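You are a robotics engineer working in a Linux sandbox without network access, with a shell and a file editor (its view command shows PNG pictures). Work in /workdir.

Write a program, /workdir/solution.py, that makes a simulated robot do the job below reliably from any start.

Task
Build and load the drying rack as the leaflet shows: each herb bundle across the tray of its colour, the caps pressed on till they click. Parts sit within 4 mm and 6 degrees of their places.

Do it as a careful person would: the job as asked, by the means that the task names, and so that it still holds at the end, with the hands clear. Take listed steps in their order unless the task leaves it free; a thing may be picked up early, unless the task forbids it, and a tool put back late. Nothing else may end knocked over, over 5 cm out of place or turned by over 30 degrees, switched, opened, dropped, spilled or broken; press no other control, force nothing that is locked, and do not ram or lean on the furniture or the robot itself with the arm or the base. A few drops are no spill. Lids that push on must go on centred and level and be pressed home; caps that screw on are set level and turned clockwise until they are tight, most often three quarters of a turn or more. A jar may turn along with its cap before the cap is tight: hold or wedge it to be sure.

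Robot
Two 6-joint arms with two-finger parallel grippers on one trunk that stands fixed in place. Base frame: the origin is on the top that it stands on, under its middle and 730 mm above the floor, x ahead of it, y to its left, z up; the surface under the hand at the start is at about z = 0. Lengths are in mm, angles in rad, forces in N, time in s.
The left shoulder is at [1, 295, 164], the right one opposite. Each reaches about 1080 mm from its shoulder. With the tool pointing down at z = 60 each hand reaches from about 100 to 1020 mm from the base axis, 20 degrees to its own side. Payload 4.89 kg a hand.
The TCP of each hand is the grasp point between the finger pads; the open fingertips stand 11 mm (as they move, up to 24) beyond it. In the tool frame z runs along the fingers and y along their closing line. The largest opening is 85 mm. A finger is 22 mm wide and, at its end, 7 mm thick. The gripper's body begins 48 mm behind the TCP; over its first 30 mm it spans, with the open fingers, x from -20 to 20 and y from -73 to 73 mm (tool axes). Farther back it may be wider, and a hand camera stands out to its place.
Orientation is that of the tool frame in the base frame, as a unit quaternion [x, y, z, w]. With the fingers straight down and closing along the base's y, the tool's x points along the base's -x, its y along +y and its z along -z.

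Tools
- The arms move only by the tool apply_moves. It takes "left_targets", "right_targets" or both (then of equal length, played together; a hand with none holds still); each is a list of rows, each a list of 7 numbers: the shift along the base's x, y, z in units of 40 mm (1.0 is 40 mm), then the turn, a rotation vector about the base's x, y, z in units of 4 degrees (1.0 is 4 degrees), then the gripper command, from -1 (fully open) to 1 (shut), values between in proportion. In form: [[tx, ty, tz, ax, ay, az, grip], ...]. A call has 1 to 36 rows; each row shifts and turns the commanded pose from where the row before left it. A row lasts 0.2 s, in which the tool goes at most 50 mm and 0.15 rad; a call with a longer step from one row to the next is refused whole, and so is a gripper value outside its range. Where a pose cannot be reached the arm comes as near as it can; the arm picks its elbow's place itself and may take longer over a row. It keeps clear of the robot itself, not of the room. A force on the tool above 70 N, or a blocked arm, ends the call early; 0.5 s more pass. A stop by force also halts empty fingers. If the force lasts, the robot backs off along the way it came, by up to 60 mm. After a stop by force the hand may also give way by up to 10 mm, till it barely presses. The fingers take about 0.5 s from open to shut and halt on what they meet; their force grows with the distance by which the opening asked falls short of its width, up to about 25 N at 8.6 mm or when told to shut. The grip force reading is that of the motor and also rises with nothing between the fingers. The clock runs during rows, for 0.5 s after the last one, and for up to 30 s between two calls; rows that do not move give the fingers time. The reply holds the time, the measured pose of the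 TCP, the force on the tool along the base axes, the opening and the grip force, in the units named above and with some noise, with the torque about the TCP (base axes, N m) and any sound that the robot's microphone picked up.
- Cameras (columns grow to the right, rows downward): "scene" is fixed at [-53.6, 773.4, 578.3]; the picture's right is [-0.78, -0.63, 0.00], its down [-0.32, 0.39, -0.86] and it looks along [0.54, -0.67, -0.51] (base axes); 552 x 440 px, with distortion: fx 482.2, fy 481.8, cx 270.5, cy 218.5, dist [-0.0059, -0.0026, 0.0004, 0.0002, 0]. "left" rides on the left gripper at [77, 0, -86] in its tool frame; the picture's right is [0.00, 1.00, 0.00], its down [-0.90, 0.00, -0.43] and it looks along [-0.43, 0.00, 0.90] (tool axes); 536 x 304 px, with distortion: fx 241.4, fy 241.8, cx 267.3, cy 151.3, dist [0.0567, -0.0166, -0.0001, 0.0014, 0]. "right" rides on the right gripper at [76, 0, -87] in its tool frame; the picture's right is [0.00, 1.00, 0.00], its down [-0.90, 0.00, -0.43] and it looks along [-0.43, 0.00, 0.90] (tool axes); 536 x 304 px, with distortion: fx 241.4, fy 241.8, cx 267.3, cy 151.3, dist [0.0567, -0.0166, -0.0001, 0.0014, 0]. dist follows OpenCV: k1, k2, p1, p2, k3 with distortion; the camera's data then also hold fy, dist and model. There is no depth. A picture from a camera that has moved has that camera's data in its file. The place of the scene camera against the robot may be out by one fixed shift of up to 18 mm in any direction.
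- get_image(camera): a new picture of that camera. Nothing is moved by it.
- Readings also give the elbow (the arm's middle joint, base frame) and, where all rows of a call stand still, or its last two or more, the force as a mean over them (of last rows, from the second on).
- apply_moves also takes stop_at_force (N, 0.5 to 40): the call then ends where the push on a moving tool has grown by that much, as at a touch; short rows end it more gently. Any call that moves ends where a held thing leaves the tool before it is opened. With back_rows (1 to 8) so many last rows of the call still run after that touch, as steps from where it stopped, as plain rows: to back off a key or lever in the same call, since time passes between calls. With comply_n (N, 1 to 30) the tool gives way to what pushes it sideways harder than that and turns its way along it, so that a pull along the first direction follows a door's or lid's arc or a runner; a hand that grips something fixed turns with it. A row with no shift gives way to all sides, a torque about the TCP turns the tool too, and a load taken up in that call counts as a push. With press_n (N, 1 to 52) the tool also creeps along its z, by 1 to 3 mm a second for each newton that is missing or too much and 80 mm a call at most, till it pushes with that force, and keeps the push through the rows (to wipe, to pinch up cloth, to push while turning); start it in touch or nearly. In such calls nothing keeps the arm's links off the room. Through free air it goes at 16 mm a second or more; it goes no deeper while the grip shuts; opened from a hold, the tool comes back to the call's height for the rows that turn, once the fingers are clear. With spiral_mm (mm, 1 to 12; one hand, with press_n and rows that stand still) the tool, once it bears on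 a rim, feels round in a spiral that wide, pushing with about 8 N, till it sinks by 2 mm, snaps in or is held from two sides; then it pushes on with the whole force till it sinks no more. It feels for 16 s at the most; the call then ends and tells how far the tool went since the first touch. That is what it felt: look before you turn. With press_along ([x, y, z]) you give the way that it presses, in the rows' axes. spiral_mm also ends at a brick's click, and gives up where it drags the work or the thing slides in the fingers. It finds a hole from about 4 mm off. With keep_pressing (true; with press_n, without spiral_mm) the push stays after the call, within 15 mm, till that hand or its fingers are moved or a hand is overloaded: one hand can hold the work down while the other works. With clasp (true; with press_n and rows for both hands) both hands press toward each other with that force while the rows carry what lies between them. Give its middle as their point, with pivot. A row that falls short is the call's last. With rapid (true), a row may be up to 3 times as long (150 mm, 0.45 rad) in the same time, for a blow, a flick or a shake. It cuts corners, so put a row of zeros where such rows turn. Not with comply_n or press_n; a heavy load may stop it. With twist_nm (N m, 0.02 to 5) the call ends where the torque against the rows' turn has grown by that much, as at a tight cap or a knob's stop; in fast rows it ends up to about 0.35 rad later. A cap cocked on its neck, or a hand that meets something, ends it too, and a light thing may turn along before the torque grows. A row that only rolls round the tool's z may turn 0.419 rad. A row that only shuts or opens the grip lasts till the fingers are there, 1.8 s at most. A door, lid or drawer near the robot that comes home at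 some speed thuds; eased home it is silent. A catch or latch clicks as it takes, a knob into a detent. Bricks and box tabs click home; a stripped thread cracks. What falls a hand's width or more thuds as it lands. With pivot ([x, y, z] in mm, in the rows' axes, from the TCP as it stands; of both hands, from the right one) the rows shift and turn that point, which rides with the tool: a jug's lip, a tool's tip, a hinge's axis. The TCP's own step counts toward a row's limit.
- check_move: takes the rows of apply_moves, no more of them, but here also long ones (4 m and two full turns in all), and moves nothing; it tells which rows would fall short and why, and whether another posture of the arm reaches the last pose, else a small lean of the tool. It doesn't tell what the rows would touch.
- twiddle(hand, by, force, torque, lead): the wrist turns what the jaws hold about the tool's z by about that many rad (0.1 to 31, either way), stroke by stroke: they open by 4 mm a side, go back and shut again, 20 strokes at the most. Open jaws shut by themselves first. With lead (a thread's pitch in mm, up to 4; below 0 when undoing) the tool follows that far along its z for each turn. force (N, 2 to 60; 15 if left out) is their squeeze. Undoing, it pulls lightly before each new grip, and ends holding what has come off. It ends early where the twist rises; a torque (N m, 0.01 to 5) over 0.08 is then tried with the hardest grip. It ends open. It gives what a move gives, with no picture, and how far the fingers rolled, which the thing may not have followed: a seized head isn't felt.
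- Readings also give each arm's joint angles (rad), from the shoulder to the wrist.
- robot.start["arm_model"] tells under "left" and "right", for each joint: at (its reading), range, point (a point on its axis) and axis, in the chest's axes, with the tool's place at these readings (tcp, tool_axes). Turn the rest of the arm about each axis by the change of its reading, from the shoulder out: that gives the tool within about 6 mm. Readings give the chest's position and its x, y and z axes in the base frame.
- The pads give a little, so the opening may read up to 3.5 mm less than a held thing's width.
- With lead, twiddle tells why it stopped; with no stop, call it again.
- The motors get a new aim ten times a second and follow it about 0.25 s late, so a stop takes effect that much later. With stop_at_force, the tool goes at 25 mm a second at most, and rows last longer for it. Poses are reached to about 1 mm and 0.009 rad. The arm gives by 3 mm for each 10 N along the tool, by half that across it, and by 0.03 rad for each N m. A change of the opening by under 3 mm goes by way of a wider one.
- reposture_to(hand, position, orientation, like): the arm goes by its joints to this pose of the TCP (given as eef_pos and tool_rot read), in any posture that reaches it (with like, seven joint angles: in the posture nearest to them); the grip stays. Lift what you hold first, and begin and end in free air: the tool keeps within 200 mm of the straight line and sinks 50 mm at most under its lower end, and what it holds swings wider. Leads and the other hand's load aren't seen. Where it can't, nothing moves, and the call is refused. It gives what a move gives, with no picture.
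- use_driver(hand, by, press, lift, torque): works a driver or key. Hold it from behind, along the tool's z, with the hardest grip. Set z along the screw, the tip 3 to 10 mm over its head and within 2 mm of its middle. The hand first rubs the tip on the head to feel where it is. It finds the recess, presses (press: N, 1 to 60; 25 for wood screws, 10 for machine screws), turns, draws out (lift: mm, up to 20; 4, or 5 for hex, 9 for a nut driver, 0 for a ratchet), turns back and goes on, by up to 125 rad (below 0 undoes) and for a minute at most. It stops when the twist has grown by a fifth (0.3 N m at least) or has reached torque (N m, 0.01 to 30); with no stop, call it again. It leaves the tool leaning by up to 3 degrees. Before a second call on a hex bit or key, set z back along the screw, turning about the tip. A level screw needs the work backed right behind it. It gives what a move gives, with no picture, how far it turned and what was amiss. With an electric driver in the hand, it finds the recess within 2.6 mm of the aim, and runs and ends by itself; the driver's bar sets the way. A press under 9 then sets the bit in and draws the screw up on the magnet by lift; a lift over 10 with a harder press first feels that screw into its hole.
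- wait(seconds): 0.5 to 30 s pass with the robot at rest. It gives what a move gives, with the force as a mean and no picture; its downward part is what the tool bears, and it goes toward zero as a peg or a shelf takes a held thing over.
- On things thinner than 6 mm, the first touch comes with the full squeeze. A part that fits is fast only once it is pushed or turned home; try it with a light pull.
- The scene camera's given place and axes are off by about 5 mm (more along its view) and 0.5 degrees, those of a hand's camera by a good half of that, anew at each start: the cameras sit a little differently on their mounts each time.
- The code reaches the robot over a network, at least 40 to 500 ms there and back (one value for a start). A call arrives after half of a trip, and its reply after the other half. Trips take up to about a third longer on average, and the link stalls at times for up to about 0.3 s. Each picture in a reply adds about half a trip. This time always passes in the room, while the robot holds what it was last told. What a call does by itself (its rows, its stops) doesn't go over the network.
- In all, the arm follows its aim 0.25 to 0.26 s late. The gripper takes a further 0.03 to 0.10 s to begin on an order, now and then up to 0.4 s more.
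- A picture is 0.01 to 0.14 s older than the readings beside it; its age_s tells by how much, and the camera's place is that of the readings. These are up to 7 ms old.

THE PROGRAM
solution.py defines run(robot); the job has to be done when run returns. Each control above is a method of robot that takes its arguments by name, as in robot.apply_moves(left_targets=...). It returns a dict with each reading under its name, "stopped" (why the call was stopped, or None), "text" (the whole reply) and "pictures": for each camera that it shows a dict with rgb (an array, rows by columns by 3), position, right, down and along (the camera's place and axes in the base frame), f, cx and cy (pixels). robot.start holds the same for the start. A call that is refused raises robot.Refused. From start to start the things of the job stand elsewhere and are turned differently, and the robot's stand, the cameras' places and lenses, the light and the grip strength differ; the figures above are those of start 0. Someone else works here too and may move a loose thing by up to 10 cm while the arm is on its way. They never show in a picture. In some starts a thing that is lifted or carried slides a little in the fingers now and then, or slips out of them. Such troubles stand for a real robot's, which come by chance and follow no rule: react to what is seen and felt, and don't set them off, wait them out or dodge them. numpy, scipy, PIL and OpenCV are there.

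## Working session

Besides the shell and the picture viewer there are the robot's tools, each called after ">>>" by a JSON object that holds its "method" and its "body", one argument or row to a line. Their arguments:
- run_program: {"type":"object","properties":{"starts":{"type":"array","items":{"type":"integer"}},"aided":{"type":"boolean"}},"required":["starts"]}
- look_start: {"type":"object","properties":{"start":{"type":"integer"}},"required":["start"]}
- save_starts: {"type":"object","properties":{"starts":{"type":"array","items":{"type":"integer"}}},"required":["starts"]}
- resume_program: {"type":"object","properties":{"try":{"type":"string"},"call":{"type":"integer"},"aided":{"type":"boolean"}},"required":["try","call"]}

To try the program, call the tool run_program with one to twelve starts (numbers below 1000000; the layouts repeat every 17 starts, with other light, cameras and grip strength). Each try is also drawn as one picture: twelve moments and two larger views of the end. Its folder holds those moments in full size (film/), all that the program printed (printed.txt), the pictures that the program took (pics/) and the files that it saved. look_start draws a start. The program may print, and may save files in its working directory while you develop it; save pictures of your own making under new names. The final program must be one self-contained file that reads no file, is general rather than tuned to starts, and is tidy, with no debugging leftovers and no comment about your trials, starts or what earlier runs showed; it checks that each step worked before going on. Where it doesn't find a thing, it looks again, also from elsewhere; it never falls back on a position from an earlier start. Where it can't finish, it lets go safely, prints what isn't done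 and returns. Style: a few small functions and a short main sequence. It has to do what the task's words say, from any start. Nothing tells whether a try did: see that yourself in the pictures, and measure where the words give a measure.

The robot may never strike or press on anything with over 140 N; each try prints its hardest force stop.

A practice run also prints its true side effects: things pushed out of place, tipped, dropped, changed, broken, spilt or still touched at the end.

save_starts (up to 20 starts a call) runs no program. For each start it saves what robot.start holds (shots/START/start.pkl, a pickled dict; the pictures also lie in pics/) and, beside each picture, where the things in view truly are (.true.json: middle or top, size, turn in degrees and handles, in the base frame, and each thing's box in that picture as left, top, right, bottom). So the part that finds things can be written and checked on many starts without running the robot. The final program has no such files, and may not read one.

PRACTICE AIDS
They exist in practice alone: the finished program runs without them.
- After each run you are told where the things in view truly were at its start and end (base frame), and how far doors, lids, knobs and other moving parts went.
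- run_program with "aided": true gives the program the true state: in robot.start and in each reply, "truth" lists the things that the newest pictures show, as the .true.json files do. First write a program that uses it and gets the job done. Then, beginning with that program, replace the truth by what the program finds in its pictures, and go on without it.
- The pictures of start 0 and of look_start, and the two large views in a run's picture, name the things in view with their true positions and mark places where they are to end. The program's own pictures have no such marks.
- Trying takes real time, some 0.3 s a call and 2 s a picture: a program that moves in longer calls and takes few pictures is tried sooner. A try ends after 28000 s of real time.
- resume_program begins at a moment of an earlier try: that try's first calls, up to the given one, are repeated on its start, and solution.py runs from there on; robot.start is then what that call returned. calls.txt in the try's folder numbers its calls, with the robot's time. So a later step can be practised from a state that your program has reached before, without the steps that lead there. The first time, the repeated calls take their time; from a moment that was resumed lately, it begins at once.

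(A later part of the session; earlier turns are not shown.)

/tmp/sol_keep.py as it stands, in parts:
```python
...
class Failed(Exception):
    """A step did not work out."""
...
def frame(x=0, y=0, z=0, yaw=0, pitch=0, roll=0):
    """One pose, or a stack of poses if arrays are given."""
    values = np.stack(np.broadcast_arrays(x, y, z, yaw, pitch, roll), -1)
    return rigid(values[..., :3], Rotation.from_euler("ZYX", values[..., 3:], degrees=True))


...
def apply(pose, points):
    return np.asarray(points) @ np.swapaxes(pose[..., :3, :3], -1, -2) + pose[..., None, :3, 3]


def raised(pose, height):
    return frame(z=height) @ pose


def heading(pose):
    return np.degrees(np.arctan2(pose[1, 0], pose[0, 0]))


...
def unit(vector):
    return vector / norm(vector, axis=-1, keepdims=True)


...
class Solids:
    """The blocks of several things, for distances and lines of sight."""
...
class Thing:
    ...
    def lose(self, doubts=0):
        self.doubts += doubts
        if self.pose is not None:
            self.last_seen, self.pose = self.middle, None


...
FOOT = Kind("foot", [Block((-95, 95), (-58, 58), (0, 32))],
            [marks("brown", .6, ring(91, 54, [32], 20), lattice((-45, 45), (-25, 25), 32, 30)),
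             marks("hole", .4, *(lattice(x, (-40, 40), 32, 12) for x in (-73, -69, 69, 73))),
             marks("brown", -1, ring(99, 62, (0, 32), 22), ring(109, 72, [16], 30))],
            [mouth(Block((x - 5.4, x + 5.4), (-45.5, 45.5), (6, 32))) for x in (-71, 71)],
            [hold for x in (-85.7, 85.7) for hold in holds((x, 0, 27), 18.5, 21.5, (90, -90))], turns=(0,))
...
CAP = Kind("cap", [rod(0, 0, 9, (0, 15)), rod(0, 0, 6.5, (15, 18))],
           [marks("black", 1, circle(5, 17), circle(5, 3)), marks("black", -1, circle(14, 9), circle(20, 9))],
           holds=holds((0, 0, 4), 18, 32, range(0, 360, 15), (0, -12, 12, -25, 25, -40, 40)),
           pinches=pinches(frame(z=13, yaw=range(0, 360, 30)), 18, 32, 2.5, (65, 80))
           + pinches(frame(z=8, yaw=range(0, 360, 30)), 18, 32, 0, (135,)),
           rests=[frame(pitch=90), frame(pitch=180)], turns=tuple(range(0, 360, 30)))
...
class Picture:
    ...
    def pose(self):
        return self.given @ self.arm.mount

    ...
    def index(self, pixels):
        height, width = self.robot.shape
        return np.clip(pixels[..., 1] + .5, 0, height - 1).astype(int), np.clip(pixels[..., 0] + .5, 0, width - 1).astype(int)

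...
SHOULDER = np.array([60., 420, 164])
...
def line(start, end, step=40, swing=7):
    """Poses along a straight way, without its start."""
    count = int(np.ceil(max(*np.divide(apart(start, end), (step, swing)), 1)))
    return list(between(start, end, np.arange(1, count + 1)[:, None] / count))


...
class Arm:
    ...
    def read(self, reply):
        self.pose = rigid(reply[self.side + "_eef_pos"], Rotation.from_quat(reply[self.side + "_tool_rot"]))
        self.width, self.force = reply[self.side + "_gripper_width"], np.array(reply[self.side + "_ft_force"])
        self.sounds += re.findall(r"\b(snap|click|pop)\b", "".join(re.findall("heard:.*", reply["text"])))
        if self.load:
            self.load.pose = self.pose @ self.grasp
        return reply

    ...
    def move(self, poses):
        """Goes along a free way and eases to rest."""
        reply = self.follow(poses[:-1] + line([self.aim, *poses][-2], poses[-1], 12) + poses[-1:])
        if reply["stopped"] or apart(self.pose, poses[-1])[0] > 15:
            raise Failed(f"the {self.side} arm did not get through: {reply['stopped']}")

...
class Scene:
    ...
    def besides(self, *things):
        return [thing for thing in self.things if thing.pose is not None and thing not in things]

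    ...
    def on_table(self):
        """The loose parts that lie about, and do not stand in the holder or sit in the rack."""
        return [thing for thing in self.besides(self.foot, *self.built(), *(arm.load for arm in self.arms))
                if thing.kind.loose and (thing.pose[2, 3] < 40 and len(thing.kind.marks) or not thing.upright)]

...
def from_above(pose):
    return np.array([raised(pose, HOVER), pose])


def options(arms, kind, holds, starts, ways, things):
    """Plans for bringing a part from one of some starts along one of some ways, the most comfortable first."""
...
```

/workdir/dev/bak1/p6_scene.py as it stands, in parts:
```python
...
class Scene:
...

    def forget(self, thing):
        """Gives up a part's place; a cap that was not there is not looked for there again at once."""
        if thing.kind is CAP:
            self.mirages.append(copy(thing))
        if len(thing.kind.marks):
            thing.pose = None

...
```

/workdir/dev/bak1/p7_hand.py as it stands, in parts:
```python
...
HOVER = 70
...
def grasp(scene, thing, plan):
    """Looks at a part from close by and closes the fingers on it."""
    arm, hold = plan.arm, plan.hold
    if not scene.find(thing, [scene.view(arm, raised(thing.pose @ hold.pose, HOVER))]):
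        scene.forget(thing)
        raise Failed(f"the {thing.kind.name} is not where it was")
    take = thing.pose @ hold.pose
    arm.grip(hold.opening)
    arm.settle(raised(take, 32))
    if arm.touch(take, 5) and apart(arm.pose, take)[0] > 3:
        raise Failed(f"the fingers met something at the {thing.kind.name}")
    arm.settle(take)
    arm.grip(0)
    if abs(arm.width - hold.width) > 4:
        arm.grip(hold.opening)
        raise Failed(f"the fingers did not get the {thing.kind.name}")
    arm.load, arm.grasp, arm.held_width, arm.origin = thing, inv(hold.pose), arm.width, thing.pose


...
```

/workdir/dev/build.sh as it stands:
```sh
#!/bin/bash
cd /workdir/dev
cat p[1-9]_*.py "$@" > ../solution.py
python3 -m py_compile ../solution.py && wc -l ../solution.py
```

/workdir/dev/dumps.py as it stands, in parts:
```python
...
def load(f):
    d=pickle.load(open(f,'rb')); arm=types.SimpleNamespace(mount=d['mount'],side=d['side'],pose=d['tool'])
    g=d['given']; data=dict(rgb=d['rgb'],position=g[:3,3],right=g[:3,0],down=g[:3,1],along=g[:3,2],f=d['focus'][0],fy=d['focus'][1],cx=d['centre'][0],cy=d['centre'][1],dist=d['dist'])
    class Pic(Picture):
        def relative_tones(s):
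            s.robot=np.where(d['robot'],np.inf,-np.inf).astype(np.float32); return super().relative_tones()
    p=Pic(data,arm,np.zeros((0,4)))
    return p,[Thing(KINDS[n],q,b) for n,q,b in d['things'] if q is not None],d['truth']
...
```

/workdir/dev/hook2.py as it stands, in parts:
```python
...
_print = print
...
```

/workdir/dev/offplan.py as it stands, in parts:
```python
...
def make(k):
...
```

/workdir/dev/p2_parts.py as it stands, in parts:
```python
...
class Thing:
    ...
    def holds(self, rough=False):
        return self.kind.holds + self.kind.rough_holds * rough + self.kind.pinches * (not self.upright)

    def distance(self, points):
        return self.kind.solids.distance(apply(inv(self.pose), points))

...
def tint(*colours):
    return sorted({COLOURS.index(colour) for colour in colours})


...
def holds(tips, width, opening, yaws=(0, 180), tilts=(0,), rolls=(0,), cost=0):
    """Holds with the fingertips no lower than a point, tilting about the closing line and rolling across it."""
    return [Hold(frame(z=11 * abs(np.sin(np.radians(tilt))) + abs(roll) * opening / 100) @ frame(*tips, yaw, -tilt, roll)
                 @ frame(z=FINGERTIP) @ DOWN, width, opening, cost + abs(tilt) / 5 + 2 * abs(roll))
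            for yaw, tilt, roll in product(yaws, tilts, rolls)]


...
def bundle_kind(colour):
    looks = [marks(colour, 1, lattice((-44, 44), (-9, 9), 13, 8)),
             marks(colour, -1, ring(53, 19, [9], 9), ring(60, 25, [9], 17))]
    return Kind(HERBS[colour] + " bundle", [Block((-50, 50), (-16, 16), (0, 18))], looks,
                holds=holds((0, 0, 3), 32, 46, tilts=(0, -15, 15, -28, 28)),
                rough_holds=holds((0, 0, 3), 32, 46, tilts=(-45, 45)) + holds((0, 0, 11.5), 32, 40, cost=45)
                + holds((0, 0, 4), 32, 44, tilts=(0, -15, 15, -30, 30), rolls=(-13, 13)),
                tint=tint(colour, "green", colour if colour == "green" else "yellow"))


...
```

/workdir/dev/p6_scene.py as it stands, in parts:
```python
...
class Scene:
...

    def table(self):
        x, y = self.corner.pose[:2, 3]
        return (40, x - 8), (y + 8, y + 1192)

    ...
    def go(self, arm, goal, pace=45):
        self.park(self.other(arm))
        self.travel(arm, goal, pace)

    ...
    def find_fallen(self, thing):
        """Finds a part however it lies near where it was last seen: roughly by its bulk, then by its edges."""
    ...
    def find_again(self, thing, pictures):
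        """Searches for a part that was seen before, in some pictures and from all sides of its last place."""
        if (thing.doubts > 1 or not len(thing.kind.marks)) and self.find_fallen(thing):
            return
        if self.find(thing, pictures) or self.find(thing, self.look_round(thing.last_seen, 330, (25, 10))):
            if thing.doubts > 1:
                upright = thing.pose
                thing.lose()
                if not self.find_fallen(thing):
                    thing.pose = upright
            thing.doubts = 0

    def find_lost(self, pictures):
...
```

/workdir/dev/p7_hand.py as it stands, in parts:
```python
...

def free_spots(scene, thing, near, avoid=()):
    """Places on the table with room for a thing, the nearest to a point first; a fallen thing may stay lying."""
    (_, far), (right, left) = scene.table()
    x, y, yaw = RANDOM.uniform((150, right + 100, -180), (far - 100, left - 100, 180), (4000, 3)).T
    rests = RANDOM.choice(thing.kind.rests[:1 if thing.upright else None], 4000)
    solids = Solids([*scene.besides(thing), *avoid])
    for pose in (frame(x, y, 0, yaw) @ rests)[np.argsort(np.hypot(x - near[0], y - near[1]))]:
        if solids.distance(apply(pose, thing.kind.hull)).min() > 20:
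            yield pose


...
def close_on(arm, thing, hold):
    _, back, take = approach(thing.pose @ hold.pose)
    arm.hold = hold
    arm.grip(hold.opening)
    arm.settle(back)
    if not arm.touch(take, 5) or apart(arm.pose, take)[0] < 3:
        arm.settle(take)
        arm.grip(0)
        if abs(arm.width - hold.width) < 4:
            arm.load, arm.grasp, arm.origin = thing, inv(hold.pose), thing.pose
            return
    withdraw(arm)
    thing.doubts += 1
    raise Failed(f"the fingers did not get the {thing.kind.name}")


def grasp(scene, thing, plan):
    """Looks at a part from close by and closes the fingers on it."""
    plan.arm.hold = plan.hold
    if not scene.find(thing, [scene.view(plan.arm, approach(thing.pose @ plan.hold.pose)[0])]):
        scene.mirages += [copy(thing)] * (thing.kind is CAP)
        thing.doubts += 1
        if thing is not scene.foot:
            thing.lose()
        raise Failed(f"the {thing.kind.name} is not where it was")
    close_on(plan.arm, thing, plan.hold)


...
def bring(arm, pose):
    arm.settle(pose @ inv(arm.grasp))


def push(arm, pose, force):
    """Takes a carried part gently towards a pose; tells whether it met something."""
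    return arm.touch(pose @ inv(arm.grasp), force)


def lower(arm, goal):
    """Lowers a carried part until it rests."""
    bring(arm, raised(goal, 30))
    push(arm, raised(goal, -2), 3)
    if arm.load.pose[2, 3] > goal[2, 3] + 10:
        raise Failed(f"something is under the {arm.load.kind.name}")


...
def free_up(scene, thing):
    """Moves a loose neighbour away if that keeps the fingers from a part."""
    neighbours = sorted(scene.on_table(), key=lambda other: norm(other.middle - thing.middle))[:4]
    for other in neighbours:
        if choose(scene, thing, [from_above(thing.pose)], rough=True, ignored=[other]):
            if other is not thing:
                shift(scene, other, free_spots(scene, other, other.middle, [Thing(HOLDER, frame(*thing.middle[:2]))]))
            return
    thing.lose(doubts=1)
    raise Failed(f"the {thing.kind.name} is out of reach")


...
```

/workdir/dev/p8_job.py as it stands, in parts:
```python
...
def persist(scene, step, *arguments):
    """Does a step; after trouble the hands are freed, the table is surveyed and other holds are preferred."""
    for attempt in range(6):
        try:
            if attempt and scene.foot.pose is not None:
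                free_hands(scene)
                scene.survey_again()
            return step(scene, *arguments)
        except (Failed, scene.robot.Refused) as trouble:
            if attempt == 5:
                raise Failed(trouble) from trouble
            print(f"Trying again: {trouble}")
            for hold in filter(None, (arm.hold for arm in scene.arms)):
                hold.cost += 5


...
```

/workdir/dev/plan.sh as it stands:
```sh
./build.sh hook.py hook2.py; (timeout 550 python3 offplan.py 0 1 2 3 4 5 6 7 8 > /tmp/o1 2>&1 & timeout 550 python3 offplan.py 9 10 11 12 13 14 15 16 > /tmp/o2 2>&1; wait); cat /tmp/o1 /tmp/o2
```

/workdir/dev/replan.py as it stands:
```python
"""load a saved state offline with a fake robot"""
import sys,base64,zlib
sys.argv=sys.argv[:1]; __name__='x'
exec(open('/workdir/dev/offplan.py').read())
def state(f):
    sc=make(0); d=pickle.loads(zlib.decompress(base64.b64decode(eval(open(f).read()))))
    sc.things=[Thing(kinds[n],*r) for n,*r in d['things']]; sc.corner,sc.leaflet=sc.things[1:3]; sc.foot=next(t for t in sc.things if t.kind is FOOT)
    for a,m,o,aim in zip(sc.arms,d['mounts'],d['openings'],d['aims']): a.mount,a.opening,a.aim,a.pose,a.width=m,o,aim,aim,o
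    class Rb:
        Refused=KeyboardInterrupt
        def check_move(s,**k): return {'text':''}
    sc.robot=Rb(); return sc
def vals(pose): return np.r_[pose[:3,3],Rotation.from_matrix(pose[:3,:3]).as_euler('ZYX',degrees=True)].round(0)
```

```bash
cd /workdir/dev; python3 - <<'E'
import re
s=open('p2_parts.py').read()
old=s[s.index("                rough_holds=holds((0, 0, 3), 32, 46, tilts=(-45, 45))"):s.index("                tint=tint(colour, \"green\"")]
new='''                rough_holds=holds((0, 0, 3), 32, 46, tilts=(-45, 45)) + holds((0, 0, 11.5), 32, 40, cost=65)
                + [hold for x in (-32, 32) for hold in holds((x, 0, 3), 32, 44, tilts=(0, -15, 15, -30, 30, -45, 45), cost=12)]
                + holds((0, 0, 0), 32, 44, tilts=(0, -15, 15, -30, 30), rolls=(-12, 12), cost=20),
'''
s=s.replace(old,new); open('p2_parts.py','w').write(s)
E
./build.sh hook.py hook2.py; cat > /tmp/t.py <<'E'
exec(open('/workdir/dev/replan.py').read())
import collections
RANDOM=np.random.default_rng(1)
tot=collections.Counter(); bad=collections.Counter(); rolled=collections.Counter(); ex=[]
for k in range(17):
    sc=make(k)
    fixed=[t for t in sc.besides() if t not in sc.on_table()]
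    S=Solids(sc.besides())
    for t in sc.on_table():
        p0=t.pose; S=Solids(sc.besides(t)); name=t.kind.name.split()[-1]
        for i in range(12):
            r,a=RANDOM.uniform(30,100),RANDOM.uniform(0,6.28)
            p=frame(r*np.cos(a),r*np.sin(a))@p0@frame(yaw=RANDOM.uniform(-30,30)) if i else p0
            H=apply(p,t.kind.hull)
            if i and (S.distance(H).min()<8 or norm(abs(H[:,:2])-SHOULDER[:2],axis=1).min()<80 or H[:,0].min()<40): continue
            t.pose=p; tot[name]+=1
            pl=next(options(sc.arms,t.kind,t.holds(True),[p],[from_above(p)],fixed),None)
            if pl is None: bad[name]+=1; ex.append((k,name,i,p[:2,3].round(),round(heading(p)),min(fixed,key=lambda f:f.distance(H).min()).kind.name,round(Solids(fixed).distance(H).min())))
            elif pl.hold.cost>40: rolled[name]+=1
        t.pose=p0
_print(tot,bad,rolled)
for e in ex: _print(e)
E
timeout 570 python3 /tmp/t.py
```

```text
1796 ../solution.py
```

```bash
cd /workdir/dev; nproc; free -g | head -2; cat > t_reach.py <<'E'
import sys; KS=list(map(int,sys.argv[1:]))
exec(open('/workdir/dev/replan.py').read())
import collections
RANDOM=np.random.default_rng(1)
tot=collections.Counter(); bad=collections.Counter(); rolled=collections.Counter(); ex=[]
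for k in KS:
    sc=make(k)
    fixed=[t for t in sc.besides() if t not in sc.on_table()]; F=Solids([f for f in fixed if f.kind is not FOOT])
    for t in sc.on_table():
        p0=t.pose; S=Solids(sc.besides(t)); name=t.kind.name.split()[-1]
        for i in range(8):
            r,a=RANDOM.uniform(30,100),RANDOM.uniform(0,6.28)
            p=frame(r*np.cos(a),r*np.sin(a))@p0@frame(yaw=RANDOM.uniform(-30,30)) if i else p0
            H=apply(p,t.kind.hull)
            if i and (S.distance(H).min()<8 or norm(abs(H[:,:2])-SHOULDER[:2],axis=1).min()<80 or H[:,0].min()<40): continue
            t.pose=p; tot[name]+=1
            if F.distance(H).min()>50 and H[:,0].min()>170: continue
            t0=time.time()
            pl=next(options(sc.arms,t.kind,t.holds(True),[p],[from_above(p)],fixed),None)
            e=(k,name,i,p[:2,3].round(),round(heading(p)),min(fixed,key=lambda f:f.distance(H).min()).kind.name,round(Solids(fixed).distance(H).min()),round(time.time()-t0,1))
            if pl is None: bad[name]+=1; _print('BAD',*e,flush=True)
            elif pl.hold.cost>40: rolled[name]+=1; _print('rolled',*e,flush=True)
        t.pose=p0
_print(tot,bad,rolled)
E
export OMP_NUM_THREADS=1 OPENBLAS_NUM_THREADS=1; (timeout 560 python3 t_reach.py 14 0 1 2 3 4 5 6 7 > /tmp/r1 2>&1 & timeout 560 python3 t_reach.py 8 9 10 11 12 13 15 16 > /tmp/r2 2>&1; wait); cat /tmp/r1 /tmp/r2
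```

```text
2
               total        used        free      shared  buff/cache   available
Mem:               3           0           3           0           0           3
BAD 0 tray 2 [ 207. -499.] 44 corner of the room 53 0.0
BAD 2 bundle 2 [ 390. -533.] -24 corner of the room 31 0.0
rolled 2 bundle 7 [486. -75.] 89 leaflet 14 0.1
rolled 3 bundle 3 [ 672. -286.] 135 corner of the room 26 0.0
BAD 7 tray 3 [ 199. -496.] 81 corner of the room 14 0.0
Counter({'cap': 198, 'tray': 175, 'bundle': 167, 'rail': 107}) Counter({'tray': 2, 'bundle': 1}) Counter({'bundle': 2})
rolled 13 bundle 0 [ 688. -442.] -72 corner of the room 29 0.0
BAD 13 bundle 3 [ 700. -521.] -91 corner of the room 32 0.0
BAD 13 bundle 5 [ 705. -485.] -95 corner of the room 22 0.0
Counter({'cap': 181, 'bundle': 162, 'tray': 142, 'rail': 96}) Counter({'bundle': 2}) Counter({'bundle': 1})
```

```bash
cd /workdir/dev; python3 - <<'E'
def sub(f,a,b):
    s=open(f).read(); assert s.count(a)==1,(f,a,s.count(a)); open(f,'w').write(s.replace(a,b))
sub('p7_hand.py','''def free_spots(scene''','''def off_base(kind, pose):
    """The shift that takes a part out from under the rim of the nearer arm's base."""
    ways = apply(pose, kind.hull)[:, :2] - SHOULDER[:2] * (1, np.sign(pose[1, 3]))
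    return unit(ways.mean(0)) * max(110 - norm(ways, axis=1).min(), 0)


def free_spots(scene''')
sub('p7_hand.py','''        if solids.distance(apply(pose, thing.kind.hull)).min() > 20:''','''        if solids.distance(apply(pose, thing.kind.hull)).min() > 20 and not off_base(thing.kind, pose).any():''')
sub('p7_hand.py','''        scene.mirages += [copy(thing)] * (thing.kind is CAP)
        thing.doubts += 1
        if thing is not scene.foot:
            thing.lose()
''','''        if thing is not scene.foot:
            scene.forget(thing)
''')
sub('p7_hand.py','''    grasp(scene, thing, plan)
    plan.arm.move(line(plan.arm.aim, raised(plan.arm.aim, HOVER), min(pace, 20)))
    scene.go(plan.arm, plan.way[0] @ plan.hold.pose, pace)
''','''    grasp(scene, thing, plan)
    arm, aside = plan.arm, frame(*off_base(thing.kind, thing.pose))
    arm.origin, low = aside @ thing.pose, raised(arm.aim, 8)
    arm.move([low, *line(low, aside @ low, 8), *line(aside @ low, raised(aside @ arm.aim, HOVER), min(pace, 20))])
    scene.go(arm, plan.way[0] @ plan.hold.pose, pace)
''')
sub('p7_hand.py','''            arm.load, arm.grasp, arm.origin = thing, inv(hold.pose), thing.pose
''','''            arm.load, arm.grasp, arm.origin = thing, inv(hold.pose), thing.pose
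''')
sub('p7_hand.py','''    """Lowers a carried part until it rests."""
    bring(arm, raised(goal, 30))
    push(arm, raised(goal, -2), 3)
    if arm.load.pose[2, 3] > goal[2, 3] + 10:
        raise Failed(f"something is under the {arm.load.kind.name}")
''','''    """Lowers a carried part until it rests; a firmer push levels one that hangs askew."""
    bring(arm, raised(goal, 30))
    for force in 3, 6, 10:
        push(arm, raised(goal, -2), force)
        if arm.load.pose[2, 3] < goal[2, 3] + 10:
            return
    raise Failed(f"something is under the {arm.load.kind.name}")
''')
sub('p7_hand.py','''    thing.lose(doubts=1)
    raise Failed(f"the {thing.kind.name} is out of reach")''','''    scene.forget(thing)
    raise Failed(f"the {thing.kind.name} is out of reach")''')
sub('p6_scene.py','''    def table(self):''','''    def forget(self, thing):
        """Gives up a part's place; a dark spot that passed for a cap is left out of the next searches."""
        self.mirages += [copy(thing)] * (thing.kind is CAP)
        thing.lose(doubts=1)

    def table(self):''')
sub('p6_scene.py','''            if thing.doubts > 1:
                upright = thing.pose
                thing.lose()
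                if not self.find_fallen(thing):
                    thing.pose = upright
            thing.doubts = 0
''','''            if thing.doubts < 2:
                thing.doubts = 0
                return
            upright = thing.pose
            thing.lose()
            if not self.find_fallen(thing):
                thing.pose = upright
''')
sub('p8_job.py','for attempt in range(6):','for attempt in range(8):')
sub('p8_job.py','if attempt == 5:','if attempt == 7:')
E
export OMP_NUM_THREADS=1 OPENBLAS_NUM_THREADS=1; bash plan.sh
```

```text
1810 ../solution.py
0 38s/781s capR9* fooR18[-28.  -1.]>-22 ladL21 ladL84 topL8 topL8 capR9 capR10 capR9 capR9 minR3 greR7 pR0 yelL10* chaR3 yelR7 pR0 redR11* rosR3 redR7 pR0 lavR4 purR7 pR0 sigL31 OK
1 32s/794s ladL21 ladR84 topL8 topL8 capR9 capR9 capR9 capL9 greR10* minR4 greR7 pR0 yelL10* chaR4 yelR7 pR0 redR11* rosR3 redR7 pR0 purR10* lavR4 purR7 pR0 sigL31 OK
2 41s/860s ladL21 ladL75 topL8 topL8 capR9 capR10 capR9 capR9 greL10* minR7* minL4 greL7 pL0 chaL3 yelL7* yelL7 pL0 redR12* rosR3 redR7 pR0 purL10* lavR3 purL7 pL0 sigL31 OK
3 37s/764s ladL20 ladL76 topL8 topL8 capR9 capR9 capR9 capR9 greR10* minR4 greR7 pR0 yelL12* chaR4 yelR7 pR0 redR11* rosR4 redR7 pR0 purL11* lavR4 purR7 pR0 sigL31 OK
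4 32s/795s ladL20 ladL73 topL9 topL8 capR9 capR9 capR10 capR10 greR10* minR3 greR7 pR0 yelL9* chaL4 yelL7 pL0 redR12* rosR4 redR7 pR0 purL10* lavR4 purL7 pL0 sigL31 OK
5 19s/751s ladL21 ladR37 topL8 topL8 capR9 capR9 capR9 capR11 greR10* minR4 greR7 pR0 chaR4 yelL7 pL0 redR10* rosR4 redR7 pR0 lavR4 purR7 pR0 sigL31 OK
6 43s/834s fooR31[-24. -13.]>5 ladR21 ladL31 topL8 topL8 capR9 capR9 capR9 capR10 greR10* minR4 greR7 pR0 yelR12* chaR4 yelR7 pR0 redR11* rosR4 redR7 pR0 lavR4 purR3* purR7 pR0 sigL31 OK
7 48s/767s ladL20 ladL74 topL8 topL8 capR9 capR9 capL9 capR9 minR4 greR7 pR0 yelL10* chaL4 yelL7 pL0 redR11* rosR4 redL7 pL0 lavR10* lavL4 purL7 pL0 sigL31 OK
8 35s/875s ladL20 ladL84 topL8 topL8 capR9 capR10 capR9 capR9 greL10* minL4 greL7 pL0 yelL12* chaL4 yelL7 pL0 redR10* rosR7* rosR4 redR7 pR0 purL10* lavR4 purL7 pL0 sigL31 OK
9 21s/811s ladL21 ladR47 topL8 topL8 capR11 capR10 capR9 capR10 greR10* minR4 greR7 pR0 chaR10* chaL4 yelL7 pL0 redR10* rosR3 redR7 pR0 purR10* lavR3 purR7 pR0 sigL31 OK
10 58s/828s ladL21 ladL84 topL8 topL8 capR9 capR9 capR10 capL10 greR11* minR4 greR7 pR0 yelL11* chaL4 yelR6* yelR7 pR0 redR9* rosR3 redR7 pR0 purL10* lavR4 purR7 pR0 sigL31 OK
11 22s/814s ladL21 ladL31 topL9 topL8 capR9 capR10 capR9 capR11 greR10* minR3 greR7 pR0 yelL10* chaR4 yelL7 pL0 redR11* rosR4 redR7 pR0 lavR10* lavL3 purL7 pL0 sigL31 OK
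12 36s/835s ladL20 ladL81 topL8 topL6* topL8 capR10 capR9 capR9 capR10 greL10* minR3 greL7 pL0 chaR10* chaL3 yelL7 pL0 redR10* rosR4 redL7 pL0 lavR10* lavL4 purL7 pL0 sigL31 OK
13 27s/853s ladL21 ladL32 topL8 topL8 capR11 capR9 capR9 capR10 greR10* minR7* minR4 greR7 pR0 chaR10* chaL3 yelL7 pL0 redR9* rosR4 redR7 pR0 lavR4 purL7 pL0 sigL31 OK
14 36s/885s capR3* ladL21 ladL31 topL8 topL8 capR9 capR9 capR9 capL10 greR10* minR4* minR3 greR7 pR0 chaR8* chaL4 yelL7 pL0 rosR4 redR7 pR0 purR10* lavR4 purR7 pR0 sigL31 OK
15 36s/860s fooR19[-15.  -6.]>180 ladR21 ladL32 topL8 topL8 capR11 capR9 capR9 capR9 greR10* minR4 greR7 pR0 yelL11* chaR3 yelL7 pL0 redR10* rosR3 redR7 pR0 purR10* lavR4 purR7 pR0 sigL31 OK
16 39s/787s fooR28[-21.  -7.]>16 ladL21 ladL15 topL8 topL8 capR9 capR9 capR9 capR10 minR4 greR7 pR0 yelL9* chaR4 yelR7 pR0 redR7* rosR3 redR7 pR0 purR10* lavR4 purR7 pR0 sigL31 OK
```

```bash
cd /workdir/dev; ./build.sh hook.py hook2.py; df -h /workdir | tail -1
```

```text
1810 ../solution.py
/dev/vda        252G  4.3G   77G   6% /
```

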